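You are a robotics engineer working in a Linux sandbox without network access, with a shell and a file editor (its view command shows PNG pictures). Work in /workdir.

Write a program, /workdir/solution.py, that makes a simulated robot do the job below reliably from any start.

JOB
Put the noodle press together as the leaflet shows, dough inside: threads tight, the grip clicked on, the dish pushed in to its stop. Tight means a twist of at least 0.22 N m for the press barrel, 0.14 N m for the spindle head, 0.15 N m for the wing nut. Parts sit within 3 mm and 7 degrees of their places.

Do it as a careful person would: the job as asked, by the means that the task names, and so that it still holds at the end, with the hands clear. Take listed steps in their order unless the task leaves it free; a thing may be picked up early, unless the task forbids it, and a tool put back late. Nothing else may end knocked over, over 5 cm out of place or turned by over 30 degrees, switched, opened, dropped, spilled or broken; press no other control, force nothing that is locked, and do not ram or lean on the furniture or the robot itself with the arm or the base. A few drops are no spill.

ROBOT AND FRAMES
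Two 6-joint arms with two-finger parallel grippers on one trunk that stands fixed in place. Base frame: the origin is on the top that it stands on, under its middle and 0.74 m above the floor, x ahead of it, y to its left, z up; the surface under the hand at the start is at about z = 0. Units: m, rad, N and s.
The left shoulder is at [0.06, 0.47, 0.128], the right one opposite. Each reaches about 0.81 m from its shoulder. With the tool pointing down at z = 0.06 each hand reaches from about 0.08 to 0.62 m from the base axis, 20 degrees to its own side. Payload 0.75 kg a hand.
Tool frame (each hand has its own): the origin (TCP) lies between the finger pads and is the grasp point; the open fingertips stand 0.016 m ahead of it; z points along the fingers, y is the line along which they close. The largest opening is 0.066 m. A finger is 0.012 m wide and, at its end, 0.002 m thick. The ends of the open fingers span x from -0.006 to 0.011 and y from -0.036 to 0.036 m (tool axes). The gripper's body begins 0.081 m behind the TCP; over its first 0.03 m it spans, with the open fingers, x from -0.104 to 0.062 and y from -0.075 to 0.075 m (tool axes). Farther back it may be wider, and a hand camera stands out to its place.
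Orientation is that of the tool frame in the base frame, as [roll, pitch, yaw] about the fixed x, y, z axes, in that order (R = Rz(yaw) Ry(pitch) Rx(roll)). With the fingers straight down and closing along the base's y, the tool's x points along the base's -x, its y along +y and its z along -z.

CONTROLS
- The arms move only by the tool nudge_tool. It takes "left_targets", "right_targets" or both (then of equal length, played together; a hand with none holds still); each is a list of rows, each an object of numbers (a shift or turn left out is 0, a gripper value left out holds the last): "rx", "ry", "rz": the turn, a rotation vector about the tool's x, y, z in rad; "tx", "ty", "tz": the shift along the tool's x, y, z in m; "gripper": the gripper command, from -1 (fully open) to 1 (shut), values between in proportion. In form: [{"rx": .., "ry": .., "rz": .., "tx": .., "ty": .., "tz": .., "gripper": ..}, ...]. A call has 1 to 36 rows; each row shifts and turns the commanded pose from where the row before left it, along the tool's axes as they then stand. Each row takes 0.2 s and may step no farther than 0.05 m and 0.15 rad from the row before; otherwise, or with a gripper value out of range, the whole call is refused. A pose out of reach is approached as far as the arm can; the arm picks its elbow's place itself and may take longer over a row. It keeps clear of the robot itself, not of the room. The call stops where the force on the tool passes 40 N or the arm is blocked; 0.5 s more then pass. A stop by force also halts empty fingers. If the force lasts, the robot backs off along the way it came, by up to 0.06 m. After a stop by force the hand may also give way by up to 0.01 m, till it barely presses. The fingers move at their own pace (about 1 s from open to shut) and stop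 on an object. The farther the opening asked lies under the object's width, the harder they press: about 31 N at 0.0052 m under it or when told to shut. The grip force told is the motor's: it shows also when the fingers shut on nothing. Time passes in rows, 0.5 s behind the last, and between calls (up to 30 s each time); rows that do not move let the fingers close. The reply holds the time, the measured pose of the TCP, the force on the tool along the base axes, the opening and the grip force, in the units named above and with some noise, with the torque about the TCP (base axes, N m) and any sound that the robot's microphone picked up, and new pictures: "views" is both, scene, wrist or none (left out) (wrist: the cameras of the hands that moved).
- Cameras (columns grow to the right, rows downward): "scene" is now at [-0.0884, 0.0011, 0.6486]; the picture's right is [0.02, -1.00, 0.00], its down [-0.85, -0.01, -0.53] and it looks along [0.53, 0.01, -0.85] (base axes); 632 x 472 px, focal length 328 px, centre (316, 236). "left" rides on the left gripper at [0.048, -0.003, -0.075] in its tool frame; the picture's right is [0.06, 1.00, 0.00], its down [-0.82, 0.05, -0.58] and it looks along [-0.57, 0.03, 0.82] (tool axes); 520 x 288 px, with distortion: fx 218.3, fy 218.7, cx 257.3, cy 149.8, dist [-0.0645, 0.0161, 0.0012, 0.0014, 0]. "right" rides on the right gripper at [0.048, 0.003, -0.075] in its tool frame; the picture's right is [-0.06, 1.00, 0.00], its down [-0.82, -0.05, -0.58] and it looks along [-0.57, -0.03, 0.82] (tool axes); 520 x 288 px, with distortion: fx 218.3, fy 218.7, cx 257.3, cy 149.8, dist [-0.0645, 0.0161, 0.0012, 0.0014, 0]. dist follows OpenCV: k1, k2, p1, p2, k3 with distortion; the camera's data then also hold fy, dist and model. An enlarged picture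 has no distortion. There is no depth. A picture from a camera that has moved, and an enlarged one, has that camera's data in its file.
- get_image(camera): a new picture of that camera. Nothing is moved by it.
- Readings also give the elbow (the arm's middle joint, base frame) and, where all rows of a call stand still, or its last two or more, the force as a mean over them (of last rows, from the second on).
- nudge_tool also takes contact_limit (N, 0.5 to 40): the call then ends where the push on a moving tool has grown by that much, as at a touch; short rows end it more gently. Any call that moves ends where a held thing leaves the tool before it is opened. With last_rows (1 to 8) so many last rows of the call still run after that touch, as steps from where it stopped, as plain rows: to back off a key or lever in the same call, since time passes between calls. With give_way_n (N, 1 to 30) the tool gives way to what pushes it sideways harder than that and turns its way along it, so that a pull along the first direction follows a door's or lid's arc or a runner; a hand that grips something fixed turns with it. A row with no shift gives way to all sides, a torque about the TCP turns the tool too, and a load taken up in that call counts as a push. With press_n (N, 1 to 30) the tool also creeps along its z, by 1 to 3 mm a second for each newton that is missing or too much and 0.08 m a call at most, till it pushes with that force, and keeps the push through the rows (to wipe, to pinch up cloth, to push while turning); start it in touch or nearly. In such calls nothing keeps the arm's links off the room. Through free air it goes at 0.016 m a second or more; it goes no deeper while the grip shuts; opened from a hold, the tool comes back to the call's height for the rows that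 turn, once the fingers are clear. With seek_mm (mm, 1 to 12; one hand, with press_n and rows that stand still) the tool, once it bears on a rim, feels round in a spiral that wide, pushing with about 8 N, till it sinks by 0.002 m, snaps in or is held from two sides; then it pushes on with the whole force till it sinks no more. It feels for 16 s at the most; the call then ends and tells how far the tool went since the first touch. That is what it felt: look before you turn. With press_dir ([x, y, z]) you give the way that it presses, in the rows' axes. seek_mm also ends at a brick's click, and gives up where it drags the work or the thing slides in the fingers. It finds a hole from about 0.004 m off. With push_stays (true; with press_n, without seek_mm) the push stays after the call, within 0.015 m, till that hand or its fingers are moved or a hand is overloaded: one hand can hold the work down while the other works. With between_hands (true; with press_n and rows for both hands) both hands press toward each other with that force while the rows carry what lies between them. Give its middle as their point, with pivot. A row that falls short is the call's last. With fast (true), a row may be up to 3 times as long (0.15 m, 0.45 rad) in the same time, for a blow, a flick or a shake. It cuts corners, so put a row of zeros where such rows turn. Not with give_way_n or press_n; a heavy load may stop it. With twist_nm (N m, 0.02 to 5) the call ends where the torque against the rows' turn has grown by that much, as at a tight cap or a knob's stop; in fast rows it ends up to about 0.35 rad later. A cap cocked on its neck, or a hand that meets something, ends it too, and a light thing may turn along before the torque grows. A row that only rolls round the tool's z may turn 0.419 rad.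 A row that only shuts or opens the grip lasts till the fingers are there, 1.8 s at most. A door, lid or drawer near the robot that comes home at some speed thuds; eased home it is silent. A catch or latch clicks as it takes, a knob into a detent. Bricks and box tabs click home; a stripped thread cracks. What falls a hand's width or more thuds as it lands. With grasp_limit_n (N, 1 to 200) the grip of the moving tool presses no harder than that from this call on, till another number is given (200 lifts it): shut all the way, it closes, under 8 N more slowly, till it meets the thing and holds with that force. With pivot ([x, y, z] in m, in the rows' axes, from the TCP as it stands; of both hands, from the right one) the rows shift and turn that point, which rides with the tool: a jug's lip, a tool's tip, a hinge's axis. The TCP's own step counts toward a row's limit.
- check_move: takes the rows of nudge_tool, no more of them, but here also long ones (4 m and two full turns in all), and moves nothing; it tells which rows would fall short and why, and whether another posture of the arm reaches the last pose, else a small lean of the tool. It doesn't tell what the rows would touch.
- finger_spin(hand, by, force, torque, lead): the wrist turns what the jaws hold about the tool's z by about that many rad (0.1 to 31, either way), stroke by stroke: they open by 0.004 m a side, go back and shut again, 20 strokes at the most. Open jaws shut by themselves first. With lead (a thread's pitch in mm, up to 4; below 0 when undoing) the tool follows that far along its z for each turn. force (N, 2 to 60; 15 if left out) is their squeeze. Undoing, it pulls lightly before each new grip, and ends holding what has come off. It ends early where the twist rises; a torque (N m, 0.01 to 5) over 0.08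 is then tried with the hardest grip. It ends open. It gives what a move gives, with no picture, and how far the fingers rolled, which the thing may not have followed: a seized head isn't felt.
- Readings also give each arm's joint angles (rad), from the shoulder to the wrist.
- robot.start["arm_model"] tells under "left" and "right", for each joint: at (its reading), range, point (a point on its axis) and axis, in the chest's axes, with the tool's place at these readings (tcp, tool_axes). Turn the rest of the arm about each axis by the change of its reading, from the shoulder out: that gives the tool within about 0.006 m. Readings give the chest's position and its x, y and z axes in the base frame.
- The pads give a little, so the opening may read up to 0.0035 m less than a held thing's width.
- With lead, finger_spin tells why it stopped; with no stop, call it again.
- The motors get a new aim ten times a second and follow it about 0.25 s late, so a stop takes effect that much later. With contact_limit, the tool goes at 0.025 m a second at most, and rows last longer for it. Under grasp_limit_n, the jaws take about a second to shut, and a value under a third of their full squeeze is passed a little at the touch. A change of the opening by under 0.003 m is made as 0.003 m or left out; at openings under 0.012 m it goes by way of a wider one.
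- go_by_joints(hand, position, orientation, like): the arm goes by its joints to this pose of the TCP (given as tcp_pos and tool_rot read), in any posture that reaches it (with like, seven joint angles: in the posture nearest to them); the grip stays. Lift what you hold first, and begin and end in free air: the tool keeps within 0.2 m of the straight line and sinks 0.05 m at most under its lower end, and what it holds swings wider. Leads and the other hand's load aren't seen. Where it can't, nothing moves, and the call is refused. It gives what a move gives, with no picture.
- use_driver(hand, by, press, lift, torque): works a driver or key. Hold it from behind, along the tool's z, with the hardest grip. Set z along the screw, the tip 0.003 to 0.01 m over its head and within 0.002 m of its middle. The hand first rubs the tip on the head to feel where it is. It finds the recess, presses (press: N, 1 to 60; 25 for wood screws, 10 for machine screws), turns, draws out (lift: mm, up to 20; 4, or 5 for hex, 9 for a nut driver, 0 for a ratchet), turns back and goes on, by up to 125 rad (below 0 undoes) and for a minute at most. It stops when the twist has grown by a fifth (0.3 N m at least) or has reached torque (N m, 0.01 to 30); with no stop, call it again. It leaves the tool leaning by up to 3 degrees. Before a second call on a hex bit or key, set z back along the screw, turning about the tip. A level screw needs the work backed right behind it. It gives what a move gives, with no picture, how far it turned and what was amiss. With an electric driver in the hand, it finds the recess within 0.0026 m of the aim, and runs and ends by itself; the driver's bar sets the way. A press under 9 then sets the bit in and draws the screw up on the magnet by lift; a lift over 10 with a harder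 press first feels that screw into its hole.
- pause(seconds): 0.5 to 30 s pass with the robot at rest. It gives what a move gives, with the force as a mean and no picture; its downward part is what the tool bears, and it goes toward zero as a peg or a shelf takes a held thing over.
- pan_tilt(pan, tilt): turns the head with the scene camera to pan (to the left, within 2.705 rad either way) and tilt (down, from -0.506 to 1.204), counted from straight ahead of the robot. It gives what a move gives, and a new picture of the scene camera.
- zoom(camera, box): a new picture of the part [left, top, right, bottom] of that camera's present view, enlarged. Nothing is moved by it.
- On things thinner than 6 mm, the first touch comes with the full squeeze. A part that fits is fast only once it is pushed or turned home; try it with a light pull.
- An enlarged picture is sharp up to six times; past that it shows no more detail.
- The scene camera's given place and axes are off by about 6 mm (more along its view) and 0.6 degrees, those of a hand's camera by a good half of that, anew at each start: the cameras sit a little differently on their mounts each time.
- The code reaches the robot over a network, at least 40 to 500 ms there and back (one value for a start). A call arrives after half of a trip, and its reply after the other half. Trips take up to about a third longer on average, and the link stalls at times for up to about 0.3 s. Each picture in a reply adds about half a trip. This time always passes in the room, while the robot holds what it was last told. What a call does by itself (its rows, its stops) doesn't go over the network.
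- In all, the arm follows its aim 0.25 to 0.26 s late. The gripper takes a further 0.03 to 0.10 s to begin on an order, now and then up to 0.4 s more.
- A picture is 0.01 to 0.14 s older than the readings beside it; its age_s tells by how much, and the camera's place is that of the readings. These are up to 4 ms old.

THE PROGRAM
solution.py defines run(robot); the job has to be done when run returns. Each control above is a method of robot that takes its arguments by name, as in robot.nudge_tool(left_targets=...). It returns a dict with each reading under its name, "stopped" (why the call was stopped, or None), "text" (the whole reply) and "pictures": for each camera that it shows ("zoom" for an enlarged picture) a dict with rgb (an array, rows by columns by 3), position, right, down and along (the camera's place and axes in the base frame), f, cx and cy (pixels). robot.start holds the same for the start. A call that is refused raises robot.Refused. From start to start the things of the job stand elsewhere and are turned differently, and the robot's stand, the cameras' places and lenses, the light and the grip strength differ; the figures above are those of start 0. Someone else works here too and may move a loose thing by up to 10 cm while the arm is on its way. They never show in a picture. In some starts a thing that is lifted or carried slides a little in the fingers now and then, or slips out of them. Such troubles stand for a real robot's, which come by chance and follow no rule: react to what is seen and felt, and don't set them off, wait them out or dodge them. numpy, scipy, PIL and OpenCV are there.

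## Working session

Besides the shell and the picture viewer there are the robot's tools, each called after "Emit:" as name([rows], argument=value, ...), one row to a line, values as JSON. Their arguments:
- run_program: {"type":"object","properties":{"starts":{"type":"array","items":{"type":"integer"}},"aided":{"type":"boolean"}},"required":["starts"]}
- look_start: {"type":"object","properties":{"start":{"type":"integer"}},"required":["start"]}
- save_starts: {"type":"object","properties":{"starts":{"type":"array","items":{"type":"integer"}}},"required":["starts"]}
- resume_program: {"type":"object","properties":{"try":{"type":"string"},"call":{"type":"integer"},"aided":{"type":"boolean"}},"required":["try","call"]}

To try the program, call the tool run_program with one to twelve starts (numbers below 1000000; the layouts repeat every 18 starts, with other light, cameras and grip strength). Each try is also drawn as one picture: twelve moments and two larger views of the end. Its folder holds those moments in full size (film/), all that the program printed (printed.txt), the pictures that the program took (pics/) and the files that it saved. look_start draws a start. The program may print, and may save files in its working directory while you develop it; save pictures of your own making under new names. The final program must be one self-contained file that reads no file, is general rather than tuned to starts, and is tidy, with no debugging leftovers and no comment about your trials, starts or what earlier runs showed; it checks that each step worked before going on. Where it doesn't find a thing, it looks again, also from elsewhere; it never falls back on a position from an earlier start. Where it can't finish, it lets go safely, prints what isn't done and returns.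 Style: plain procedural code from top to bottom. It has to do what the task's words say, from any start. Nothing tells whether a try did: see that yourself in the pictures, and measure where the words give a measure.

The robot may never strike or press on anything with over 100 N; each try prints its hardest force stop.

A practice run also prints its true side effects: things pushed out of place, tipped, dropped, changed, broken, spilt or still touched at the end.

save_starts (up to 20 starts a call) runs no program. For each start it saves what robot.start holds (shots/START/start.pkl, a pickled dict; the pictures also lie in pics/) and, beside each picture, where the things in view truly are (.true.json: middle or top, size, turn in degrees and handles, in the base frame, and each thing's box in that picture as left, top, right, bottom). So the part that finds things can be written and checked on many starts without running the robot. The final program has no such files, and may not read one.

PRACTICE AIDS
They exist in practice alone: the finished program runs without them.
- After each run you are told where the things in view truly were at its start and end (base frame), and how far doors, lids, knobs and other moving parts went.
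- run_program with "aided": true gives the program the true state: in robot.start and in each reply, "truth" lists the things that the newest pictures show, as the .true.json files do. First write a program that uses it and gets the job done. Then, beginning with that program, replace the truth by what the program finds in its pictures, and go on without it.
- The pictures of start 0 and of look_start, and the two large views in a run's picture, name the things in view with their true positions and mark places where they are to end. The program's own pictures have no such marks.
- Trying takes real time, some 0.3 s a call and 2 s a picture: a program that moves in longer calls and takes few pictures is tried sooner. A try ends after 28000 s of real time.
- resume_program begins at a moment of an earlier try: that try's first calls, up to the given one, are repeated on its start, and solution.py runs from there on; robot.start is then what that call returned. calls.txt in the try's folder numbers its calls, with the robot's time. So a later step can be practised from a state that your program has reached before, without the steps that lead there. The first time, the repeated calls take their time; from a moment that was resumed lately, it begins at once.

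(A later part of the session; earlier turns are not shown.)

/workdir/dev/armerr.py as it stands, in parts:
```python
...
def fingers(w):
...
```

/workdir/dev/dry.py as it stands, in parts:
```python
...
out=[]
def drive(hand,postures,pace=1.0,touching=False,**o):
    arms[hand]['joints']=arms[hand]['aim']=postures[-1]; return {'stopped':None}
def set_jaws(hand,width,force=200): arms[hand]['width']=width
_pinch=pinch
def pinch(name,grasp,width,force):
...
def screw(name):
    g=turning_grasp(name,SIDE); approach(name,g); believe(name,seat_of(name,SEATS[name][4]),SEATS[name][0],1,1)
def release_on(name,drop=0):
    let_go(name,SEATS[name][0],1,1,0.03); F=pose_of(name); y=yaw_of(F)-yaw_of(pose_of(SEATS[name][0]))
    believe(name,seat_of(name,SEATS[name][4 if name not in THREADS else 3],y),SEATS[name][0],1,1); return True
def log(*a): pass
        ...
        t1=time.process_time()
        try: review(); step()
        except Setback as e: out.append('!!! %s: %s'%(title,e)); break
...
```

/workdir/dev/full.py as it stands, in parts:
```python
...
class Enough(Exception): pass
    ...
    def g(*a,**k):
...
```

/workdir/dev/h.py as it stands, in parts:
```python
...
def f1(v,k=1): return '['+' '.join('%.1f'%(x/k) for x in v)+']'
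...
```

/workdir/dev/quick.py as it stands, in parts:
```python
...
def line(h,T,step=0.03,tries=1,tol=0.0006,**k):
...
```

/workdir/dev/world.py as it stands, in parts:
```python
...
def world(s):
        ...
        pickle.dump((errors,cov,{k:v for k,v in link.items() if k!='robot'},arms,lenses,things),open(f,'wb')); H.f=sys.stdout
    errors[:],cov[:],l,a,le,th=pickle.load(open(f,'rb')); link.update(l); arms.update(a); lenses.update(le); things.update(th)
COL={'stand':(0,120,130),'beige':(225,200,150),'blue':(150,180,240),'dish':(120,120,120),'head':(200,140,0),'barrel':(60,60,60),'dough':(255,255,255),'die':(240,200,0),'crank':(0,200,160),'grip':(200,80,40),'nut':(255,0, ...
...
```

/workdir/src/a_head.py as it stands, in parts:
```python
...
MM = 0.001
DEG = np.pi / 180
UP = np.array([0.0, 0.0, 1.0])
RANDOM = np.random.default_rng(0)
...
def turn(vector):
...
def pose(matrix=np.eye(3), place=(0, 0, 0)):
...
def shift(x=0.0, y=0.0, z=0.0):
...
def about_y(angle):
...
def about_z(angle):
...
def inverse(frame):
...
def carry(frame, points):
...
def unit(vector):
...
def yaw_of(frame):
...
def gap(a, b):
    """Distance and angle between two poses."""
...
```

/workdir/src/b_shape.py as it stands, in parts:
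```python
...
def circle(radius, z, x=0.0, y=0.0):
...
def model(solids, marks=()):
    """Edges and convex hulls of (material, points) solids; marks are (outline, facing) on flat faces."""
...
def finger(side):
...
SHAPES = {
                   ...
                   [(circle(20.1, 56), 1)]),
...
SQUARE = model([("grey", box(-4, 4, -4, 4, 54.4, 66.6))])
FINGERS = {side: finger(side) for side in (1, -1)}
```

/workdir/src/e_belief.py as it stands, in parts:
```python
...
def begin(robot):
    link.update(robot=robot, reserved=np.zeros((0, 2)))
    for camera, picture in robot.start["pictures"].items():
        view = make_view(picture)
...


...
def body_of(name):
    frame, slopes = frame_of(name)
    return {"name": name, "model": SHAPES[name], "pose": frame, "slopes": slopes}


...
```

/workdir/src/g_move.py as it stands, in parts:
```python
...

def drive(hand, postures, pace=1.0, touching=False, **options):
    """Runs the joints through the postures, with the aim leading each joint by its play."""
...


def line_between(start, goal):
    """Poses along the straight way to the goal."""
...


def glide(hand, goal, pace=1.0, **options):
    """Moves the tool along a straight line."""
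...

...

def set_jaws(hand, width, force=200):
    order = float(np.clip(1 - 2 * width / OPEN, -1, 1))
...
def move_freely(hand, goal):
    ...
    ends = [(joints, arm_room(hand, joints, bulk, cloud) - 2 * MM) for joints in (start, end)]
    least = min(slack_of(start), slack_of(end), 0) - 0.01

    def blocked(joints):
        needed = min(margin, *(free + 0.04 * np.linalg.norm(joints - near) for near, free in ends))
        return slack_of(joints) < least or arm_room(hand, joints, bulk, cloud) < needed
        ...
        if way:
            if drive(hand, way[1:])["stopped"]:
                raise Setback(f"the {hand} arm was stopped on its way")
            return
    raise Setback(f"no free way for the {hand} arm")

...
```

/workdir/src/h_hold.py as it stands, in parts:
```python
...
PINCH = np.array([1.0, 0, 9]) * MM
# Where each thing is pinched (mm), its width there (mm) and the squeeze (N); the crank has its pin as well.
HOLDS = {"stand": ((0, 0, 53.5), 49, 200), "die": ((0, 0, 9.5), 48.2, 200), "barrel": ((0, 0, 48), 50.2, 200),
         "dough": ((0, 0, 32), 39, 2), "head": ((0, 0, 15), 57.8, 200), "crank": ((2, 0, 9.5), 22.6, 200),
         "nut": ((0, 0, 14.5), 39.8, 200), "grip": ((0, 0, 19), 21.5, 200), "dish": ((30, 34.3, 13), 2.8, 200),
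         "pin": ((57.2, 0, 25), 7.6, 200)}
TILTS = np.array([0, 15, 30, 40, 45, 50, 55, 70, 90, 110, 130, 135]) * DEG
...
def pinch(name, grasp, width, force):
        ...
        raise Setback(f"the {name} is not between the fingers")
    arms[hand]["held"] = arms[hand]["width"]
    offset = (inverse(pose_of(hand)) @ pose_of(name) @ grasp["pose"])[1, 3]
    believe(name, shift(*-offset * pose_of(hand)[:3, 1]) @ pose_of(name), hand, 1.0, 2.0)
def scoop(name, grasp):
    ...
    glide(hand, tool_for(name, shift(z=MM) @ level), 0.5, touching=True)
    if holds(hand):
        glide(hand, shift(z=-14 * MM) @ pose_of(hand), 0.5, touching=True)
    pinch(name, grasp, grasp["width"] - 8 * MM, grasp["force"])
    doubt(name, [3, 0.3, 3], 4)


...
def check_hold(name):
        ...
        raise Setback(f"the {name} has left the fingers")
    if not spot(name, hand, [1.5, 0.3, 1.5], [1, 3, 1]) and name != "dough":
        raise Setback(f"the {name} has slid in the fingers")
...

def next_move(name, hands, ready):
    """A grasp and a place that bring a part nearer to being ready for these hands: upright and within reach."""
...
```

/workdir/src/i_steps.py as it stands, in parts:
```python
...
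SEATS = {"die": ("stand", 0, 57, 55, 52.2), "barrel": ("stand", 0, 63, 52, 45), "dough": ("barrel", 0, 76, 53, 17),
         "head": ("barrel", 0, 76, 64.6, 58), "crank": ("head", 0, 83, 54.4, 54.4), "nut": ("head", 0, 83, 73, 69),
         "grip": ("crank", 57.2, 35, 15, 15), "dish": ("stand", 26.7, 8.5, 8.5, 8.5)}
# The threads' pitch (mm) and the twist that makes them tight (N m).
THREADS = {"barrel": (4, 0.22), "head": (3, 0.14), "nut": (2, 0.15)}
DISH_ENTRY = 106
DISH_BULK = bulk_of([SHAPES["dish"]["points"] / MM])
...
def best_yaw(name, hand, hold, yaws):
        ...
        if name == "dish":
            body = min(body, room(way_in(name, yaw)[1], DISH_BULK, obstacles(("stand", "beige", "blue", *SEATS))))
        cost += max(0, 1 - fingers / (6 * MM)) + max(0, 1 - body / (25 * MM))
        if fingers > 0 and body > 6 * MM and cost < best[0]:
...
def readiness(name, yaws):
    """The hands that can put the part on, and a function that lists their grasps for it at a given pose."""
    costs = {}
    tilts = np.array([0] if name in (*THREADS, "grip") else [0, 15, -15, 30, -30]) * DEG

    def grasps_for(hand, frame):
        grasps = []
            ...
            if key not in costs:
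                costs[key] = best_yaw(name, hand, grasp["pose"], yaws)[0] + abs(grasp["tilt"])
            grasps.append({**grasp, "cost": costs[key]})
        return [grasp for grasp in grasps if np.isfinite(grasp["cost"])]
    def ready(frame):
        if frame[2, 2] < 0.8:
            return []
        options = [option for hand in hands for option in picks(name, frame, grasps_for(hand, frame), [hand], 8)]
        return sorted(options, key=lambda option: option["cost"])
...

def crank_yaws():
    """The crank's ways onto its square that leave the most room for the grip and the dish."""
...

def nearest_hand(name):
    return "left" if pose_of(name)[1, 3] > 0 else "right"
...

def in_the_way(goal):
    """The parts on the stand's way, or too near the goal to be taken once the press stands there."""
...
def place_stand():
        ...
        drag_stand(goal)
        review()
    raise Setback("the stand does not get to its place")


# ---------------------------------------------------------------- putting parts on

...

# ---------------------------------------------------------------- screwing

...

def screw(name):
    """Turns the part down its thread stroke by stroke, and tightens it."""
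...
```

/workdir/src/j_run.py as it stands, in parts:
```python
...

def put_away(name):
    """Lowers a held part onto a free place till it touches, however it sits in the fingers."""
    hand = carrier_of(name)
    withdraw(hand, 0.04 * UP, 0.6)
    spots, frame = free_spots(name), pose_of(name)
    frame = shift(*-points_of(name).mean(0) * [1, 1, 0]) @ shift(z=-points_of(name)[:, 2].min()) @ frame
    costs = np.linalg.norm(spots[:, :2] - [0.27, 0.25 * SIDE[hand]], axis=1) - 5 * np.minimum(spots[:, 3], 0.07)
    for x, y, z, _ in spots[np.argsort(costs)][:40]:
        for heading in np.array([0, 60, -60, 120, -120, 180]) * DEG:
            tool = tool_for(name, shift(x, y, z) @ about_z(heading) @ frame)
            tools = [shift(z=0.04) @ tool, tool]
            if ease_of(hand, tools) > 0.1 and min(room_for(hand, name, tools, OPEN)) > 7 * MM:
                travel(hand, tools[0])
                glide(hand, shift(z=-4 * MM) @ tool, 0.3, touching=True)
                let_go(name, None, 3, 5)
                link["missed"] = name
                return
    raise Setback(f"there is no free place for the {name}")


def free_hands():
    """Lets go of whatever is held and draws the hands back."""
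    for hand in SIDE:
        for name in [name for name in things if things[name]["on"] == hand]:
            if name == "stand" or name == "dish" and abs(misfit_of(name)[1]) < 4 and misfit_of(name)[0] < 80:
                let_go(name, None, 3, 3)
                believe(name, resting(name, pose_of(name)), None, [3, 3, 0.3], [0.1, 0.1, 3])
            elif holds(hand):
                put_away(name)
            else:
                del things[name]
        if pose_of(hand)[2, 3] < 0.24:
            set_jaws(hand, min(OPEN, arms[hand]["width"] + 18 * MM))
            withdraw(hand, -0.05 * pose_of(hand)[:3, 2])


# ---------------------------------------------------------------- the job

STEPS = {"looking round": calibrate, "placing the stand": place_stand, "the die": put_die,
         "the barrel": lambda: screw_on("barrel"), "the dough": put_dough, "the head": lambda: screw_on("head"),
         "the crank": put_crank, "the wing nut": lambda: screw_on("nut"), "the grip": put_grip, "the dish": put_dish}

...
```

View /tmp/a.png

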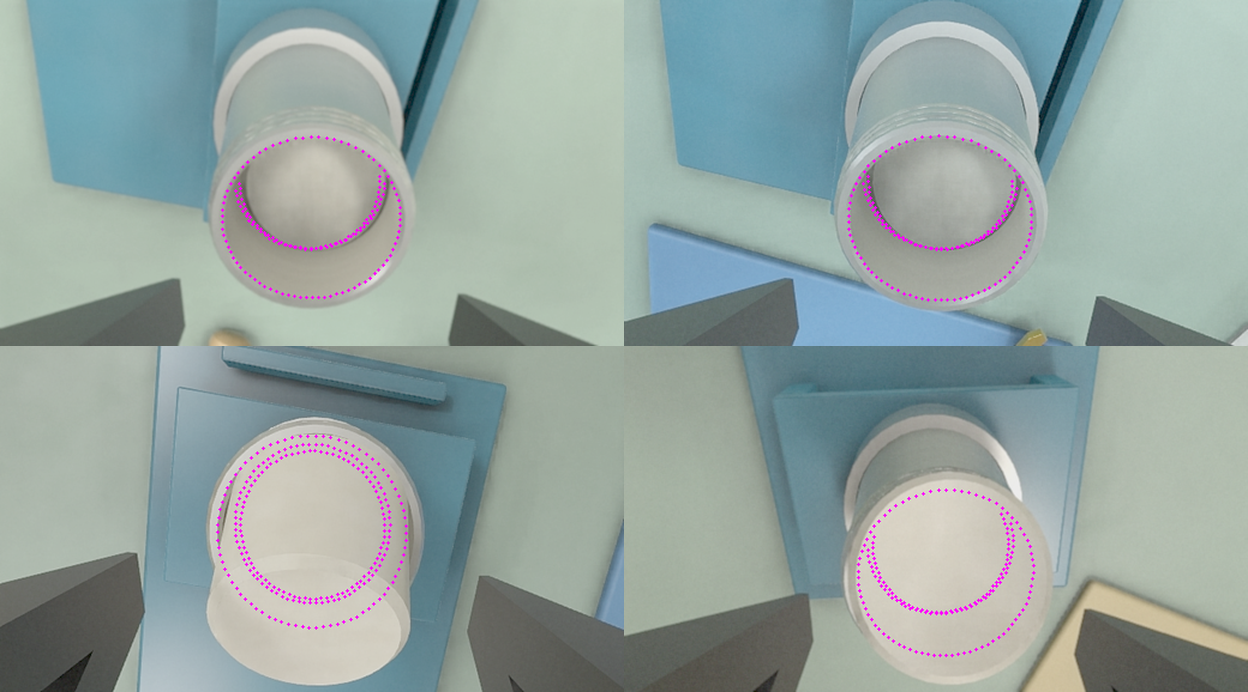

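```bash
cd /workdir; rm -rf old/src3; cp -r src old/src3; python - <<'E'
def edit(p,*pairs):
    s=open(p).read()
    for a,b in pairs:
        assert s.count(a)==1,(p,s.count(a),a[:60])
        s=s.replace(a,b)
    open(p,'w').write(s)
def between(p,a,b,new):
    s=open(p).read(); i=s.index(a); j=s.index(b,i) if b else len(s)
    open(p,'w').write(s[:i]+new+s[j:])

edit('src/b_shape.py',('''FINGERS = {side: finger(side) for side in (1, -1)}
''','''FINGERS = {side: finger(side) for side in (1, -1)}


@functools.cache
def squashed_dough(width):
    """The dough as fingers at this opening (mm) flatten it along its y."""
    return model([("grey", SHAPES["dough"]["points"] / MM * [1, np.clip((width + 0.6) / 40.6, 0.7, 1), 1])])
'''))
edit('src/e_belief.py',('''    frame, slopes = frame_of(name)
    return {"name": name, "model": SHAPES[name], "pose": frame, "slopes": slopes}
''','''    (frame, slopes), shape, on = frame_of(name), SHAPES[name], things[name]["on"]
    if name == "dough" and on in SIDE:
        x, y = things[name]["local"][1, :2]
        frame, shape = frame @ about_z(np.arctan2(-x, y)), squashed_dough(round(arms[on]["width"] / MM, 1))
    return {"name": name, "model": shape, "pose": frame, "slopes": slopes}
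'''),('''    link.update(robot=robot, reserved=np.zeros((0, 2)))
''','''    link.update(robot=robot, reserved=np.zeros((0, 2)))
'''))

between('src/g_move.py','def drive(','def line_between','''def leg(hand, start, end, pace=1.0):
    """Postures on the way from start to end, near enough to each other for one row each."""
    tools = [forward(hand, joints) for joints in np.linspace(start, end, 7)]
    far, angle = 6 * np.max([gap(a, b) for a, b in zip(tools, tools[1:])], 0)
    count = int(max(far / 0.038, angle / 0.125, np.abs(end - start).max() / 0.15) / pace) + 1
    return list(np.linspace(start, end, count + 1)[1:])


def drive(hand, postures, pace=1.0, touching=False):
    """Runs the joints through the postures, with the aim leading each joint by its play."""
    arm, play = arms[hand], play_of(hand)
    start = now = arm["joints"]
    lead, aims = (arm["aim"] - now).clip(-play, play), [arm["aim"]]
    for posture in postures:
        lead = np.where(np.abs(posture - now) > 0.0008, 0.9 * play * np.sign(posture - now), lead)
        if np.abs(now + lead - aims[-1]).max() > 0.002:
            aims += leg(hand, aims[-1], now + lead)
        aims += leg(hand, aims[-1], posture + lead, pace)
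        now = posture
    aims[-1:] = [aims[-1] + (aims[-2] - aims[-1]) * share for share in (0.45, 0.15, 0)]
    tools = [forward(hand, aim) for aim in aims]
    rows = [row_of(inverse(a) @ b) for a, b in zip(tools, tools[1:])]
    for first in range(0, len(rows), 36):
        reply = call("nudge_tool", **{hand + "_targets": rows[first:first + 36]})
        if reply["stopped"] or "out of reach" in reply["text"]:
            arm["aim"] = arm["joints"]
            if "left the tool" in str(reply["stopped"]):
                arm["held"] = np.inf
            raise Setback(reply["stopped"] or f"the {hand} arm fell short")
    arm["aim"] = aims[-1]
    if not touching:
        lag, moved = aims[-1] - arm["joints"], (arm["joints"] - start) * np.sign(lead) > 0.002
        lag = np.where(moved, (lag + play * np.sign(lead)) / 2, lag)
        arm["aim"] = arm["joints"] + lag.clip(-1.2 * play, 1.2 * play)


''')
between('src/g_move.py','def glide(','def set_jaws','''def glide(hand, goal, pace=1.0, touching=False):
    """Moves the tool along a straight line."""
    postures = [joints_for(hand, tool) for tool in line_between(pose_of(hand), goal)]
    if min(map(slack_of, postures)) < -0.2:
        raise Setback(f"the {hand} arm does not reach")
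    if carry(goal, np.vstack(HAND_SOLIDS) * MM)[:, 2].min() < 0:
        raise Setback(f"the {hand} hand would meet the table")
    drive(hand, postures, pace, touching)


def settle(hand, goal, within=0.8 * MM, tries=4):
    """Moves the tool to the goal and corrects what the soft joints leave over."""
    for _ in range(tries):
        off = np.linalg.norm((pose_of(hand) - goal)[:3, 3] * [1, 1, 0.6])
        if off < within and gap(pose_of(hand), goal)[1] < 20 * within:
            break
        glide(hand, goal)


def press_down(hand, force, seconds):
    """Creeps straight down, or back, till the tool presses with this force."""
    down = [float(value) for value in -forward(hand, arms[hand]["joints"])[2, :3]]
    reply = call("nudge_tool", **{hand + "_targets": [{}] * (5 * seconds)}, press_n=force, press_dir=down)
    arms[hand]["aim"] = arms[hand]["joints"]
    return reply


''')
edit('src/g_move.py',('''    least = min(slack_of(start), slack_of(end), 0) - 0.01
''','''    least = min(slack_of(start), slack_of(end), 0) - 0.01
    if ends[1][1] < -4 * MM:
        raise Setback(f"there is no room for the {hand} hand")
'''),('''            if drive(hand, way[1:])["stopped"]:
                raise Setback(f"the {hand} arm was stopped on its way")
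            return
''','''            drive(hand, way[1:])
            return
'''))

edit('src/h_hold.py',
('''# Where each thing is pinched (mm), its width there (mm) and the squeeze (N); the crank has its pin as well.''',
 '''# Where each thing is pinched (mm), its width there (mm) and the squeeze (N).
# The crank can be held by its pin as well, and the stand by the barrel's collar.'''),
('"dough": ((0, 0, 32), 39, 2)','"dough": ((0, 0, 32), 36.5, 2)'),
('"pin": ((57.2, 0, 25), 7.6, 200)}','"pin": ((57.2, 0, 25), 7.6, 200), "collar": ((0, 0, 58), 57.8, 200)}'),
('''    arms[hand]["held"] = arms[hand]["width"]
''','''    arms[hand].update(held=min(arms[hand]["width"], grasp["width"]), picked=pose_of(hand))
'''),
('''    if holds(hand):
        glide(hand, shift(z=-14 * MM) @ pose_of(hand), 0.5, touching=True)
    pinch(name, grasp, grasp["width"] - 8 * MM, grasp["force"])
    doubt(name, [3, 0.3, 3], 4)
''','''    if holds(hand):
        glide(hand, shift(*-14 * MM * UP - 6 * MM * frame[:3, 2]) @ pose_of(hand), 0.5, touching=True)
    pinch(name, grasp, grasp["width"] - 8 * MM, grasp["force"])
    doubt(name, [3, 0.3, 3], [3, 15, 3])
'''),
('''    if not spot(name, hand, [1.5, 0.3, 1.5], [1, 3, 1]) and name != "dough":''','''    if not spot(name, hand, [1.5, 0.3, 1.5], [1, 3, 1]):'''),
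)
between('src/h_hold.py','def next_move(',None,'''def next_move(name, options, hands, ready):
    """One of the grasps, and a place that brings the part nearer to being ready for these hands."""
    frame, spots = pose_of(name), free_spots(name)
    far = np.min([np.linalg.norm(spots[:, :2] - shoulder(hand)[:2], axis=1) for hand in hands], 0)
    costs = (0.5 * np.linalg.norm(spots[:, :2] - frame[:2, 3], axis=1) - 5 * np.minimum(spots[:, 3], 0.07)
             + 2 * np.maximum(np.abs(far - 0.39) - 0.07, 0) + RANDOM.uniform(0, 0.03, len(spots)))
    spots, far = spots[np.argsort(costs)], far[np.argsort(costs)]
    lying = SIDEWAYS.get(options[0]["hold"], 0) * DEG if options else 0

    def can_stand(place):
        tilts = TILTS[(TILTS > LEAN[0]) & (TILTS < LEAN[1])]
        return picks(name, place, grasps_of(options[0]["hold"], place, tilts), SIDE, 1)

    def anywhere(place):
        return True

    def cost_of(move):
        grasp, pitch = move
        return grasp["cost"] + abs(grasp["tilt"] + pitch) / 2 + abs(pitch) / 4 + 0.5 * (grasp["hand"] not in hands)

    for pitches, within, good in (({0, lying, -lying}, 0.57, ready), ({0}, 1, anywhere), ({lying, -lying}, 1, can_stand)):
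        moves = [(grasp, pitch) for grasp in options for pitch in pitches if LEAN[0] < grasp["tilt"] + pitch < LEAN[1]
                 and (name != "crank" or pitch == 0 or good is can_stand)]
        kinds = {(grasp["hand"], grasp["tilt"], pitch): (grasp, pitch) for grasp, pitch in moves[::-1]}
        for grasp, pitch in sorted(kinds.values(), key=cost_of):
            place = place_for(name, grasp, pitch, spots[far < within], good)
            if place is not None:
                return grasp, place
    raise Setback(f"no arm can move the {name} on")


def move_on(name, hands, ready):
    """Moves a part to a better place, and plans that anew if the part turns in the fingers."""
    frame = pose_of(name)
    options = picks(name, frame, grasps_of(name, frame), SIDE, 200)
    if name == "crank" and not options:
        options = picks(name, frame, grasps_of("pin", frame), SIDE, 200)
    grasp, place = next_move(name, options, hands, ready)
    take(name, grasp)
    lift(name)
    held = inverse(things[name]["local"])
    if gap(held, grasp["pose"])[1] > 6 * DEG:
        x, _, z = (about_z(-grasp["azimuth"]) @ held)[:3, 2]
        _, place = next_move(name, [{**grasp, "pose": held, "tilt": np.arctan2(-x, -z)}], hands, ready)
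    set_down(name, place)


def fetch(name, hands, ready):
    """Takes a part with a grasp that ready offers, first turning it over or passing it on if there is none."""
    for _ in range(5):
        options = ready(pose_of(name))
        if options:
            take(name, options[0])
            lift(name)
            return
        move_on(name, hands, ready)
    raise Setback(f"the {name} does not get within reach")
''')

edit('src/i_steps.py',
('"nut": ("head", 0, 83, 73, 69)','"nut": ("head", 0, 83, 76.2, 69)'),
('"grip": ("crank", 57.2, 35, 15, 15)','"grip": ("crank", 57.2, 35, 17.5, 15)'),
('''# The threads' pitch (mm) and the twist that makes them tight (N m).
THREADS = {"barrel": (4, 0.22), "head": (3, 0.14), "nut": (2, 0.15)}
''','''# The threads' pitch (mm), their length in turns and the twist that makes them tight (N m).
THREADS = {"barrel": (4, 2, 0.22), "head": (3, 2, 0.14), "nut": (1.25, 6, 0.15)}
# How far the fingers may lean from a part's axis as they put it on, in degrees.
SLANTS = {"die": 45, "barrel": 110, "dough": 45, "head": 110, "crank": 30, "nut": 110, "grip": 110, "dish": 30}
'''),
('''            body = min(body, room(way_in(name, yaw)[1], DISH_BULK, obstacles(("stand", "beige", "blue", *SEATS))))
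''','''            around = obstacles(("stand", "beige", "blue", *SEATS))
            body = min(body, room(way_in(name, yaw)[1], DISH_BULK, around) - 6 * MM)
'''),
('''    costs = {}
    tilts = np.array([0] if name in (*THREADS, "grip") else [0, 15, -15, 30, -30]) * DEG

    def grasps_for''','''    costs, tilts = {}, TILTS[np.abs(TILTS) < (SLANTS[name] + 1) * DEG]

    def grasps_for'''),
('''yaws)[0] + abs(grasp["tilt"])
            grasps.append''','''yaws)[0] + 0.7 * abs(grasp["tilt"])
            grasps.append'''),
('''        if frame[2, 2] < 0.8:
            return []
''',''),
)
between('src/i_steps.py','def crank_yaws(','def nearest_hand','''def thumb_pose():
    """The hand that presses the grip home, the pose with its shut fingertips over the grip, and its ease."""
    top, tips = seat_of("grip", SEATS["grip"][3] + 44), DOWN @ shift(x=-2.6 * MM, z=-16 * MM)
    options = [(hand, top @ about_z(yaw) @ about_y(lean) @ tips, lean)
               for hand in SIDE for yaw in ALL_ROUND for lean in (0, 10 * DEG)]
    return max([(hand, tool, min(slack_of(joints_for(hand, tool)), 0.35) - lean) for hand, tool, lean in options],
               key=lambda option: option[2])


def crank_yaws():
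    """The crank's ways onto its square that leave the most room for the grip and the dish."""
    def later_cost():
        holds = [grasp_at(HOLDS["grip"][0], 0, tilt * DEG) for tilt in (0, 55, -55)]
        grip = min(best_yaw("grip", hand, hold, ALL_ROUND)[0] + (hand != nearest_hand("grip"))
                   for hand in SIDE for hold in holds)
        dish = supposing({"grip": seat_of("grip", SEATS["grip"][4])},
                         lambda: min(dish_cost(hand) + (hand != nearest_hand("dish")) for hand in SIDE))
        return min(grip, 9) + min(dish, 9) - 5 * thumb_pose()[2]

    yaws = np.arange(4) * np.pi / 2
    costs = np.array([supposing({"crank": seat_of("crank", SEATS["crank"][4], yaw)}, later_cost) for yaw in yaws])
    return yaws[costs <= costs.min() + 0.4]


''')
between('src/i_steps.py','def in_the_way(','# ---------------------------------------------------------------- screwing','''def loose_parts():
    return [name for name in SEATS if things[name]["on"] is None]


def in_the_way(goal):
    """The parts on the stand's way, or too near the goal to be taken once the press stands there."""
    lane, names = swept(goal)[:, None, :2], []
    for name in loose_parts():
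        points = points_of(name)[::7, :2]
        distances = np.linalg.norm(lane - points, axis=2).min(1)
        if (np.linalg.norm(points - goal[:2, 3], axis=1).min() < (0.115 if name in ("crank", "dish", "nut") else 0.08)
                or distances.min() < min(0.025, distances[:len(PLATE)].min() - 2 * MM)):
            names.append(name)
    return names


def reach_costs(name, goal):
    """For each hand, how hard the part is to put on with the stand at the goal, passing it over included."""
    costs, upright_reach = {}, np.sqrt(0.57 ** 2 - (TOOL_HEIGHTS[name] + HAND - shoulder("left")[2]) ** 2)
    for hand in SIDE:
        beyond = max(0, np.linalg.norm((goal[:3, 3] - shoulder(hand))[:2]) - upright_reach)
        passing = np.linalg.norm((pose_of(name)[:3, 3] - shoulder(hand))[:2]) > 0.55 and hand != nearest_hand(name)
        costs[hand] = 3 * beyond + passing if beyond < HAND * np.sin(min(SLANTS[name], 50) * DEG) else np.inf
    return costs


def pull_for(goal):
    """A grasp on the stand that reaches to the goal, with the fingers closing along the way; or None."""
    frame, riders = pose_of("stand"), dict.fromkeys(set(SEATS) - set(loose_parts()))
    hold, tilts = ("collar", [45, 50, -45, -50]) if "barrel" in riders else ("stand", [0, 15, -15, 22, -22])
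    way, grasps = unit((goal - frame)[:3, 3]), grasps_of(hold, frame, np.array(tilts) * DEG)
    grasps = [{**grasp, "cost": 1 - abs((frame @ grasp["pose"])[:3, 1] @ way) + abs(grasp["tilt"])} for grasp in grasps
              if abs((frame @ grasp["pose"])[:3, 1] @ way) > 0.6]
    for grasp in picks("stand", frame, grasps, SIDE):
        hand, tools = grasp["hand"], [step @ grasp["pose"] for step in line_between(frame, goal)[::-4]]
        if (min(ease_of(hand, way_to(tool)) for tool in tools) > 0
                and supposing(riders, room_for, hand, "stand", tools, OPEN)[1] > 0.01):
            return grasp
    return None


def best_stand_pose():
    """Where the stand serves best, counting the arms' reach and the parts that have to be moved or passed over."""
    frame, options = pose_of("stand"), []
    least_gap = min(board_gap(carry(frame, PLATE)), 15 * MM)
    places = [(x, y) for x in np.arange(0.2, 0.43, 0.015) for y in np.arange(-0.2, 0.2, 0.0125)]
    for x, y in [frame[:2, 3]] + [place for place in places if np.linalg.norm(place - frame[:2, 3]) > 0.02]:
        ease = max(slack_of(joints_for(hand, pose(DOWN, [x, y, TOOL_HEIGHTS["nut"]]))) for hand in SIDE)
        if ease < 0.08:
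            continue
        cost = 6 * max(0, 0.3 - ease) + sum(min(reach_costs(name, shift(x, y)).values())
                                            for name in loose_parts() if name in TOOL_HEIGHTS)
        for turned in (0, 20 * DEG, -20 * DEG):
            goal = shift(x, y, frame[2, 3]) @ about_z(yaw_of(frame) + turned)
            far, squeeze = gap(frame, goal)[0], least_gap - board_gap(swept(goal))
            if squeeze < 25 * MM and (not turned or far > 0.08):
                options.append((cost + 70 * max(0, squeeze) + 0.7 * (far > MM) + 2 * far + abs(turned), goal))
    best = (np.inf, None)
    for cost, goal in sorted(options, key=lambda option: option[0]):
        if cost >= best[0] - 0.6:
            break
        cost += 0.7 * len(in_the_way(goal))
        if cost < best[0] - 0.6:
            built = {**dict.fromkeys(SEATS), "stand": goal, "barrel": goal @ shift(z=0.045), "head": goal @ shift(z=0.103)}
            cost += min(supposing(built, dish_cost, hand) + 1.5 * (hand != nearest_hand("dish")) for hand in SIDE)
            if cost < best[0] and (gap(frame, goal)[0] < MM or pull_for(goal)):
                best = (cost, goal)
    if best[1] is None:
        raise Setback("there is no good place for the stand")
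    return best[1]


def clear_away(name, goal):
    costs = reach_costs(name, goal) if name in TOOL_HEIGHTS else {nearest_hand(name): 0}
    hands, tilts = [min(costs, key=costs.get)], TILTS[np.abs(TILTS) < (SLANTS[name] + 1) * DEG]
    move_on(name, hands, lambda frame: picks(name, frame, grasps_of(name, frame, tilts), hands, 1))


def drag_stand(goal):
    """Slides the stand over the table, aiming beyond the goal by as much as the arm gives."""
    grasp = pull_for(goal)
    if grasp is None:
        raise Setback("no arm can pull the stand")
    take("stand", grasp)
    aim = tool_for("stand", shift(z=3 * MM) @ goal)
    for _ in range(4):
        glide(grasp["hand"], aim, touching=True)
        left = (goal - pose_of("stand"))[:2, 3]
        if np.linalg.norm(left) < 4 * MM:
            break
        aim = shift(*0.75 * left.clip(-0.04, 0.04)) @ aim
    let_go("stand", None, 1, 1)
    believe("stand", resting("stand", pose_of("stand")), None, [3, 3, 0.3], [0.1, 0.1, 3])
    if not spot("stand", grasp["hand"], [3, 3, 0], [0, 0, 2]):
        link["missed"] = "stand"
        raise Setback("the stand did not follow the hand")


def place_stand():
    """Brings the stand to where the arms can work on it, unless it still stands where it was brought."""
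    if "placed" in link and gap(link["placed"], pose_of("stand"))[0] < 0.015:
        return
    goal = best_stand_pose()
    zone = np.vstack([circle(radius, 0) for radius in (50, 90)]) * MM + goal[:3, 3]
    link["reserved"] = np.vstack([zone, swept(goal)])[:, :2]
    for _ in range(10):
        for name in in_the_way(goal)[:1]:
            clear_away(name, goal)
    if gap(goal, pose_of("stand"))[0] > MM:
        drag_stand(goal)
        review()
    if gap(goal, pose_of("stand"))[0] > 0.012:
        raise Setback("the stand is not yet in its place")
    link["placed"] = pose_of("stand")


# ---------------------------------------------------------------- putting parts on

def bring(name, yaws):
    """Fetches the part and holds it over its entry; returns its turn."""
    fetch(name, *readiness(name, yaws))
    hand = carrier_of(name)
    yaw = best_yaw(name, hand, inverse(things[name]["local"]), yaws)[1]
    if yaw is None:
        raise Setback(f"the {name} cannot be put on as it is held")
    travel(hand, tool_for(name, way_in(name, yaw)[0]))
    check_hold(name)
    return yaw


def line_up(name, place):
    """Holds the part at the pose that the function gives, and looks at it and the press."""
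    hand = carrier_of(name)
    settle(hand, tool_for(name, place()), MM, 3)
    seen = look(hand, np.vstack([points_of(name, 0.015), place()[:3, 3] - 0.025 * UP]))
    if name not in seen:
        check_hold(name)
    if not seen.keys() & {"stand", SEATS[name][0]} and not spot("stand", "scene", [1, 1, 0], [0, 0, 1]):
        link["missed"] = "stand"
        raise Setback("the stand is not where it was")


def lower(name, yaws):
    """Brings the part and lowers it along its axis till it bears on the press; tries anew if it catches."""
    yaw, (_, _, entry, release, seat) = bring(name, yaws), SEATS[name]
    hand, lowest = carrier_of(name), release - (0 if name in ("die", "dough") else 4)
    for _ in range(4):
        for over in (8, 4):
            line_up(name, lambda: seat_of(name, entry + over, yaw))
        settle(hand, tool_for(name, seat_of(name, entry + 3, yaw)))
        for height in np.linspace(entry + 3, lowest, int((entry + 3 - lowest) / 6) + 2)[1:]:
            glide(hand, tool_for(name, seat_of(name, height, yaw)), touching=True)
        check_hold(name)
        if seat + misfit_of(name)[1] < release + 4:
            return
    raise Setback(f"the {name} does not go in")


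def release_on(name, drop=0.0):
    """Lets the part go on the press and looks how it sits."""
    hand, base = carrier_of(name), SEATS[name][0]
    let_go(name, base, [0.7, 0.7, 1], 1.5, 0.035)
    things[name]["local"] = shift(z=-drop * MM) @ things[name]["local"]
    return spot(name, hand, [0.7, 0.7, 1], [1, 1, 1])


def require(name, good):
    """Gives the part up as loose unless it sits well."""
    if not good:
        side, up, tilt = misfit_of(name)
        reattach(name, None, 1, 1)
        raise Setback(f"the {name} does not sit in its place: {side:.1f} mm aside, {up:.1f} mm up, {tilt:.1f} degrees")


def seated(name, highest=3.0):
    side, up, tilt = misfit_of(name)
    return side < 2.8 and -3.5 < up < highest and tilt < 6.5


def put_die():
    lower("die", ALL_ROUND)
    require("die", release_on("die", 2.5) and seated("die"))


def dough_shows_inside():
    """Whether the far edge of the dough's top shows through the barrel's mouth, at its proper depth."""
    look("scene", points_of("barrel", 0.02))
    view, frame = snapshot("scene", points_of("barrel")), pose_of("barrel")
    pixels = project(view, carry(frame, circle(19.5, 54) * MM))
    mouth = carry(frame, [0, 0, 75 * MM])
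    shown = np.linalg.norm(on_plane(view, pixels, mouth[2]) - mouth, axis=1) < 20 * MM
    normals = unit(np.roll(pixels, 1, 0) - np.roll(pixels, -1, 0))[:, ::-1] * [1, -1]
    offsets, strengths = edges_across(view, pixels[shown], normals[shown], 6)
    log("dough score", (strengths * np.exp(-0.5 * (offsets / 3) ** 2)).max(1).mean())
    return (strengths * np.exp(-0.5 * (offsets / 3) ** 2)).max(1).mean() > 0.2


def put_dough():
    lower("dough", ALL_ROUND)
    hand = carrier_of("dough")
    let_go("dough", None, [1, 1, 5], 4, 0.035)
    park(hand)
    sticking_out = pose_of("dough")
    believe("dough", seat_of("dough", SEATS["dough"][4]), "barrel", 0.5, 0.5)
    if not dough_shows_inside():
        believe("dough", sticking_out, None, [1, 1, 5], 4)
        if spot("dough", "scene", [0.5, 0.5, 3], 2) or locate(survey(), "dough"):
            raise Setback("the dough is not down in the barrel")
        believe("dough", seat_of("dough", SEATS["dough"][4]), "barrel", 0.5, 0.5)


def find_square(hand):
    """Turns the head's frame to the square on its spindle, as the hand's camera shows it from two sides."""
    scores, angles = 0, np.arange(90) * DEG
    for side in (0, -0.4 * np.sign(roll_of(hand))):
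        glide(hand, pose_of(hand) @ about_z(side))
        if not spot("head", hand, 0.2, 0.2):
            raise Setback("the head is not where it was")
        view = snapshot(hand, carry(pose_of("head"), [[0, 0, 0.045], [0, 0, 0.08]]))
        stud = {"model": {**SHAPES["head"], "hulls": SHAPES["head"]["hulls"][-1:]}, "pose": pose_of("head")}
        outlines = [outline(view, {"model": SQUARE, "pose": stud["pose"] @ about_z(angle)}, [stud], 3.0)[1:]
                    for angle in angles]
        edges = [edges_across(view, pixels, normals, 4) for pixels, normals in outlines]
        scores += np.array([(np.sqrt(strengths) * np.exp(-0.5 * (offsets / 1.8) ** 2)).max(1).mean()
                            for offsets, strengths in edges])
    believe("head", pose_of("head") @ about_z(angles[np.argmax(scores)]), "barrel", 0.3, 0.3)


def put_crank():
    if pose_of("crank")[2, 3] < 0.1:
        grasp = turning_grasp("head", SIDE, 0.0)
        set_jaws(grasp["hand"], OPEN)
        travel(grasp["hand"], way_to(grasp["tool"])[0])
        find_square(grasp["hand"])
    lower("crank", crank_yaws())
    require("crank", release_on("crank") and seated("crank"))


def put_on(name):
    """Sets a part loosely on its thread or pin, unless it is there already."""
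    if not seated(name, 11):
        lower(name, ALL_ROUND)
        link["turned"] = 0.0
        require(name, release_on(name) and seated(name, 11))
    reattach(name, SEATS[name][0], 0.7, 1)


def put_grip():
    """Sets the grip on its pin and presses on its top with the shut fingertips till it snaps home."""
    put_on("grip")
    hand, tool, _ = thumb_pose()
    set_jaws(hand, 0)
    travel(hand, tool)
    if not spot("grip", hand, 0.3, 0.3):
        raise Setback("the grip is not where it was")
    over = carry(pose_of("grip"), [0, 0, 38 * MM]) - carry(tool, [2.6 * MM, 0, 16 * MM])
    settle(hand, shift(*over) @ tool, MM)
    replies = (press_down(hand, force, 2) for force in (4, 12, 16, 20, 24, 28, 32))
    clicked = any(sound in reply["text"] for reply in replies for sound in ("snap", "click"))
    press_down(hand, 1, 3)
    withdraw(hand, 0.02 * UP)
    require("grip", spot("grip", hand, [0.5, 0.5, 2], 1) and seated("grip", 5))
    if not clicked:
        raise Setback("the grip did not click")


def put_dish():
    """Holds the dish by its rim and slides it under the bridge till it presses on the stop."""
    side, up, _ = misfit_of("dish")
    if side < DISH_ENTRY - SEATS["dish"][1] and abs(up) < 3 and abs(pose_of("dish")[:3, 0] @ pose_of("stand")[:3, 0]) > 0.9:
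        options = picks("dish", pose_of("dish"), grasps_of("dish", pose_of("dish"), TILTS[np.abs(TILTS) < 0.6]), SIDE)
        if not options:
            raise Setback("no arm can get at the dish")
        take("dish", options[0])
        yaw = np.pi * (pose_of("dish")[:3, 0] @ pose_of("stand")[:3, 0] < 0)
    else:
        yaw = bring("dish", [0, np.pi])
        for height in (10, 2):
            line_up("dish", lambda: lane_at(DISH_ENTRY, height, yaw))
    hand, start = carrier_of("dish"), (inverse(pose_of("stand")) @ pose_of("dish"))[0, 3] / MM
    for x in np.linspace(start, SEATS["dish"][1] - 6, int(start / 20) + 2)[1:]:
        glide(hand, tool_for("dish", lane_at(x, 0.5, yaw)), touching=True)
    require("dish", release_on("dish") and seated("dish"))


''')
between('src/i_steps.py','def screw(',None,'''def stroke(name, hand):
    """Turns the held part on as far as the wrist goes, slowly near the thread's end; tells whether it met a stop."""
    pitch, turns, _ = THREADS[name]
    while roll_of(hand) < 2.6:
        free = 2 * np.pi * turns - 0.9 - link["turned"]
        angle = min(2.75 - roll_of(hand), free if free > 0.2 else 1, 5)
        reply, done = roll(hand, angle, 0.15 if free > 0.2 else 0.03, angle * pitch * MM / (2 * np.pi), twist_nm=0.15)
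        link["turned"] += done
        if reply["stopped"]:
            return True
        if done < angle / 2:
            raise Setback(f"the {hand} wrist does not turn")
    return False


def screw(name):
    """Turns the part down its thread stroke by stroke, and tightens it."""
    _, turns, tight = THREADS[name]
    grasp, friction, margin = turning_grasp(name, SIDE), 0.15, 2.0
    hand, base = grasp["hand"], SEATS[name][0]
    approach(name, grasp)
    for _ in range(2 * turns + 8):
        grasp = turning_grasp(name, [hand])
        back = roll_of(hand, joints_for(hand, grasp["tool"])) - roll_of(hand)
        if abs(back) > 0.3:
            roll(hand, back, 0.35)
        settle(hand, grasp["tool"], MM, 3)
        pinch(name, grasp, 0, grasp["force"])
        if link["turned"] < 3:
            glide(hand, shift(z=-3 * MM) @ pose_of(hand), touching=True)
        stopped = stroke(name, hand)
        cocked = stopped and link["turned"] < np.pi * turns and not seated(name)
        if cocked:
            link["turned"] = max(0, link["turned"] + roll(hand, max(-2.0, -2.8 - roll_of(hand)), 0.1)[1])
        firm = stopped and not cocked and tighten(hand, friction + margin * tight)
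        reattach(name, base, [0.3, 0.3, 1], [0.5, 0.5, 3])
        set_jaws(hand, grasp["open"])
        if not spot(name, hand, [0.3, 0.3, 1], [0.5, 0.5, 2]):
            raise Setback(f"the {name} is not to be seen on its thread")
        log("screw", name, round(link["turned"], 2), stopped, firm, f1(misfit_of(name)))
        if firm and seated(name):
            withdraw(hand, 0.03 * UP)
            return
        if stopped:
            margin = max(margin - 0.3, 1.3)
    raise Setback(f"the {name} does not get tight")


def screw_on(name):
    put_on(name)
    screw(name)
''')
between('src/j_run.py','def put_away(','# ---------------------------------------------------------------- the job','''def put_away(name):
    """Lowers a held part near where it was taken till it touches, however it now sits in the fingers."""
    hand = carrier_of(name)
    picked, spots = arms[hand]["picked"], free_spots(name)
    height = -carry(pose(picked) @ things[name]["local"], SHAPES[name]["points"])[:, 2].min()
    costs = np.linalg.norm(spots[:, :2] - picked[:2, 3], axis=1) - 3 * np.minimum(spots[:, 3], 0.05)
    withdraw(hand, 0.04 * UP, 0.6)
    for x, y, z, _ in spots[np.argsort(costs)][:60]:
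        for heading in np.array([0, 60, -60, 120, -120, 180]) * DEG:
            tool = shift(x, y, z + max(height, 0.02)) @ about_z(heading) @ pose(picked)
            tools = [shift(z=0.055) @ tool, tool]
            if ease_of(hand, tools) > 0.1 and min(room_for(hand, name, tools, OPEN)) > 7 * MM:
                travel(hand, tools[0])
                press_down(hand, 2, 6)
                return
    raise Setback(f"there is no free place for the {name}")


def free_hands():
    """Lets go of whatever is held, and draws the open hands back."""
    for hand in SIDE:
        for name in [name for name in things if things[name]["on"] == hand]:
            if name == "stand" or name == "dish" and abs(misfit_of(name)[1]) < 4 and misfit_of(name)[0] < 80:
                let_go(name, None, 3, 3)
                believe(name, resting(name, pose_of(name)), None, [3, 3, 0.3], [0.1, 0.1, 3])
            elif name in THREADS and seated(name, 9):
                let_go(name, SEATS[name][0], 1, 2, 0.02)
            else:
                if holds(hand) or arms[hand]["width"] > 3 * MM:
                    put_away(name)
                    set_jaws(hand, OPEN)
                del things[name]
        if pose_of(hand)[2, 3] < 0.24:
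            set_jaws(hand, min(OPEN, arms[hand]["width"] + 18 * MM))
            withdraw(hand, -0.05 * pose_of(hand)[:3, 2])


''')
edit('src/j_run.py',('''STEPS = {"looking round": calibrate, "placing the stand": place_stand, "the die": put_die,
         "the barrel": lambda: screw_on("barrel"), "the dough": put_dough, "the head": lambda: screw_on("head"),
         "the crank": put_crank, "the wing nut": lambda: screw_on("nut"), "the grip": put_grip, "the dish": put_dish}''',
'''STEPS = {"looking round": calibrate, "the die": put_die, "the barrel": lambda: screw_on("barrel"),
         "the dough": put_dough, "the head": lambda: screw_on("head"), "the crank": put_crank,
         "the wing nut": lambda: screw_on("nut"), "the grip": put_grip, "the dish": put_dish}'''),
('''            review()
            step()
''','''            review()
            if step is not calibrate:
                place_stand()
            step()
'''))
edit('src/e_belief.py',('reserved=np.zeros((0, 2)))','reserved=np.zeros((0, 2)), turned=0.0)'))
edit('dev/dry.py',
("def drive(hand,postures,pace=1.0,touching=False,**o):\n    arms[hand]['joints']=arms[hand]['aim']=postures[-1]; return {'stopped':None}",
 "def drive(hand,postures,pace=1.0,touching=False,**o):\n    arms[hand]['joints']=arms[hand]['aim']=postures[-1]\ndef dough_shows_inside(): return True\ndef press_down(*a): return {'text':'snap'}"),
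("try: review(); step()","try: review(); step is calibrate or place_stand(); step()"),
("g=turning_grasp(name,SIDE); approach(name,g);","g=turning_grasp(name,SIDE); out.append('[%s %.2f]'%(g['hand'][0].upper(),ease_of(g['hand'],way_to(g['tool'])))); approach(name,g);"),
("SEATS[name][4 if name not in THREADS else 3]","SEATS[name][4 if name not in (*THREADS,'grip') else 3]"),
("let_go(name,SEATS[name][0],1,1,0.03)","let_go(name,SEATS[name][0],1,1,0.035)"))
E
sed -i "s/link.update(l); arms.update(a); lenses.update(le); things.update(th)$/link.update(l,reserved=np.zeros((0,2)),turned=0.0); arms.update(a); lenses.update(le); things.update(th)/" dev/world.py
(python dev/dry.py "range(0,9)" > /tmp/d0.txt 2>&1 &  python dev/dry.py "range(9,18)" > /tmp/d1.txt 2>&1; wait); cat /tmp/d0.txt /tmp/d1.txt
```

```text
0 stand:R+15(0.3)>(275,-37 +0 gap58) die:L+15(0.2) barrel:L-15(0.2) [R 0.32] dough:L-15(0.8) head:L+70(1.1) [R 0.27] crank:R+0(0.0) nut:R+70(1.8) [R 0.33] grip:R+110(2.1) dish:R-15(1.1) | 31s ['the die 12s', 'the crank 10s']
1 grip:R-90(0.1)>(28,-22 LYING) stand:R-15(0.3)>(260,-25 +0 gap21) die:L+0(0.0) barrel:L-70(1.0) [R 0.30] dough:L+15(0.7) head:L-15(0.2) [R 0.29] crank:L+15(0.4) nut:R-90(2.3) [R 0.29] grip:R-45(0.8) dish:R-15(0.9) | 23s ['the die 12s']
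2 stand:L-15(0.3)>(290,38 +0 gap28) die:L+15(0.2) barrel:L-70(1.6) [L 0.27] dough:L+0(0.4) head:L+0(0.0) [L 0.26] crank:L+0(0.3) nut:R-90(1.2) [L 0.27] grip:L+70(1.2) dish:R-15(0.8) | 23s ['the die 9s']
3 stand:R+0(0.0)>(245,-25 +0 gap20) die:L+30(0.5) barrel:L+0(0.1) [R 0.27] dough:L+15(0.7) head:L-45(0.9) [L 0.25] crank:R+0(0.1)>(54,-48) crank:R+0(0.1) nut:R+90(1.1) [R 0.34] grip:R-70(0.9) dish:R+0(1.1) | 24s ['the die 12s']
4 stand:R+0(0.0)>(260,-62 +0 gap16) die:R+15(0.2) barrel:L-70(1.0) [R 0.30] dough:L+30(1.1) head:L-90(1.1) [R 0.30] crank:R+30(0.6) nut:R-70(2.3) [R 0.42] grip:R-70(1.4) dish:R-15(0.8) | 20s ['the die 8s']
5 stand:R+15(0.3)>(230,-12 +0 gap17) die:L+30(0.6) barrel:L+70(1.0) [L 0.29] dough:L+0(0.6) head:L-70(0.9) [L 0.30] crank:R-110(0.2)>(59,-48 LYING) crank:R-55(0.2)>(54,-49) crank:R+0(0.2) nut:R-70(2.1) [R 0.29] grip:R+50(0.8) dish:R-15(0.8) | 20s ['the die 8s']
6 stand:L+0(0.3)>(320,63 +0 gap47) die:L+0(0.2) barrel:L+0(0.0) [L 0.33] dough:L+0(0.4) head:L+70(0.9) [L 0.28] crank:R+90(0.0)>(34,-13 LYING) crank:R-55(1.4)>(34,-19) crank:R-30(0.8) nut:R+90(2.8) [L 0.32] !!! the grip: no arm can move the grip on | 25s ['the die 16s']
7 stand:L+15(0.3)>(200,0 -20 gap27) die:L+0(0.0) barrel:L-90(1.3) [L 0.27] dough:L+0(0.4) head:L+0(0.0) [L 0.25] crank:R+0(0.3) nut:R+90(1.1) [R 0.27] grip:R+90(1.1) dish:R+0(1.1) | 22s ['the die 11s']
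8 stand:L+0(0.0)>(200,88 +0 gap21) die:L+0(0.0) barrel:L+45(1.2) [L 0.28] dough:L+0(0.4) head:L-70(0.9) [L 0.28] crank:R+15(0.1)>(20,-19) crank:R+30(1.2) nut:R-70(0.9) [L 0.49] grip:R+55(1.8) dish:R-15(0.9) | 18s ['the die 6s']
9 crank:R+0(0.8)>(35,-24) stand:L-15(0.3)>(260,-37 +0 gap72) die:L+0(0.4) barrel:L-15(0.2) [R 0.24] dough:L+15(0.7) head:L+40(0.9) [R 0.29] crank:R+0(0.0) nut:R+90(1.6) [R 0.36] grip:R-70(0.9) dish:R+15(1.1) | 26s ['the die 12s']
10 nut:R-90(0.0)>(43,-25 LYING) stand:L-22(0.5)>(260,-25 +0 gap15) die:L+0(0.0) barrel:L-15(0.2) [R 0.28] dough:L+15(0.7) head:L-70(0.9) [R 0.28] crank:R+0(0.0)>(12,-19) crank:R+0(0.2) nut:R-90(1.1) [R 0.29] grip:R+90(1.8) dish:R+0(1.1) | 27s ['the die 13s']
11 stand:L-15(0.3)>(215,50 +0 gap26) die:L+30(0.7) barrel:L-70(1.5) [L 0.28] dough:L+0(0.5) head:L+70(1.3) [L 0.27] crank:R-15(0.5) nut:R+90(1.8) [L 0.43] grip:R+50(1.3) dish:R-15(0.9) | 21s ['the die 8s']
12 crank:R+0(0.0)>(21,-22) stand:R+0(0.0)>(230,-12 +0 gap23) die:L+15(0.7) barrel:L+50(0.9) [L 0.28] dough:L+0(0.6) head:L+0(0.0) [R 0.28] crank:R+0(0.2) nut:R-70(2.4) [R 0.29] grip:R+110(2.3) dish:R+0(1.1) | 24s ['the die 12s']
13 die:L+0(0.0)>(12,18) stand:L+0(0.0)>(290,38 +0 gap28) die:L+0(0.0) barrel:L+0(0.0) [L 0.25] dough:L+0(0.4) head:L-55(0.9) [L 0.30] crank:L-15(2.7) nut:R-70(1.1) [L -0.04] grip:R+50(0.9) dish:R-15(1.0) | 24s ['the die 12s']
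14 stand:R-15(0.3)>(320,-62 +0 gap23) die:L-15(0.8) barrel:L-90(1.1) [R 0.29] dough:L+30(1.0) head:L+55(0.9) [R 0.28] crank:R+0(0.1) nut:L+90(1.1) [R 0.33] grip:R-90(1.1) dish:R-15(0.9) | 22s ['the die 11s']
15 die:L+0(0.0)>(12,14) stand:L-22(0.6)>(305,50 +0 gap66) die:L+0(0.0) barrel:L-70(1.0) [L 0.28] dough:L+0(0.4) head:L+70(0.9) [L 0.34] crank:R+90(0.0)>(35,-22 LYING) crank:R-55(0.9)>(39,-18) crank:R-30(1.8) nut:R-70(1.2) [L 0.03] grip:R-50(0.9) dish:R-15(0.7) | 33s ['the die 21s']
16 die:L+0(0.0) barrel:L-70(1.2) [L 0.30] dough:L+30(1.1) head:L+0(0.0) [L 0.29] crank:R+0(0.0)>(13,8) crank:L-15(0.4) nut:R+90(2.4) [L 0.19] grip:L+55(0.9) dish:R-15(1.1) | 33s ['the die 21s']
17 nut:L-90(0.1)>(21,17 LYING) stand:L+0(0.0)>(215,13 +0 gap23) die:L+0(0.3) barrel:L-70(1.1) [L 0.29] dough:L+0(0.4) head:L+0(0.0) [R 0.25] crank:R+15(0.5) nut:L-55(1.0) [L 0.33] grip:R+50(0.8) dish:R-15(0.8) | 25s ['the die 8s', 'the crank 8s']
```

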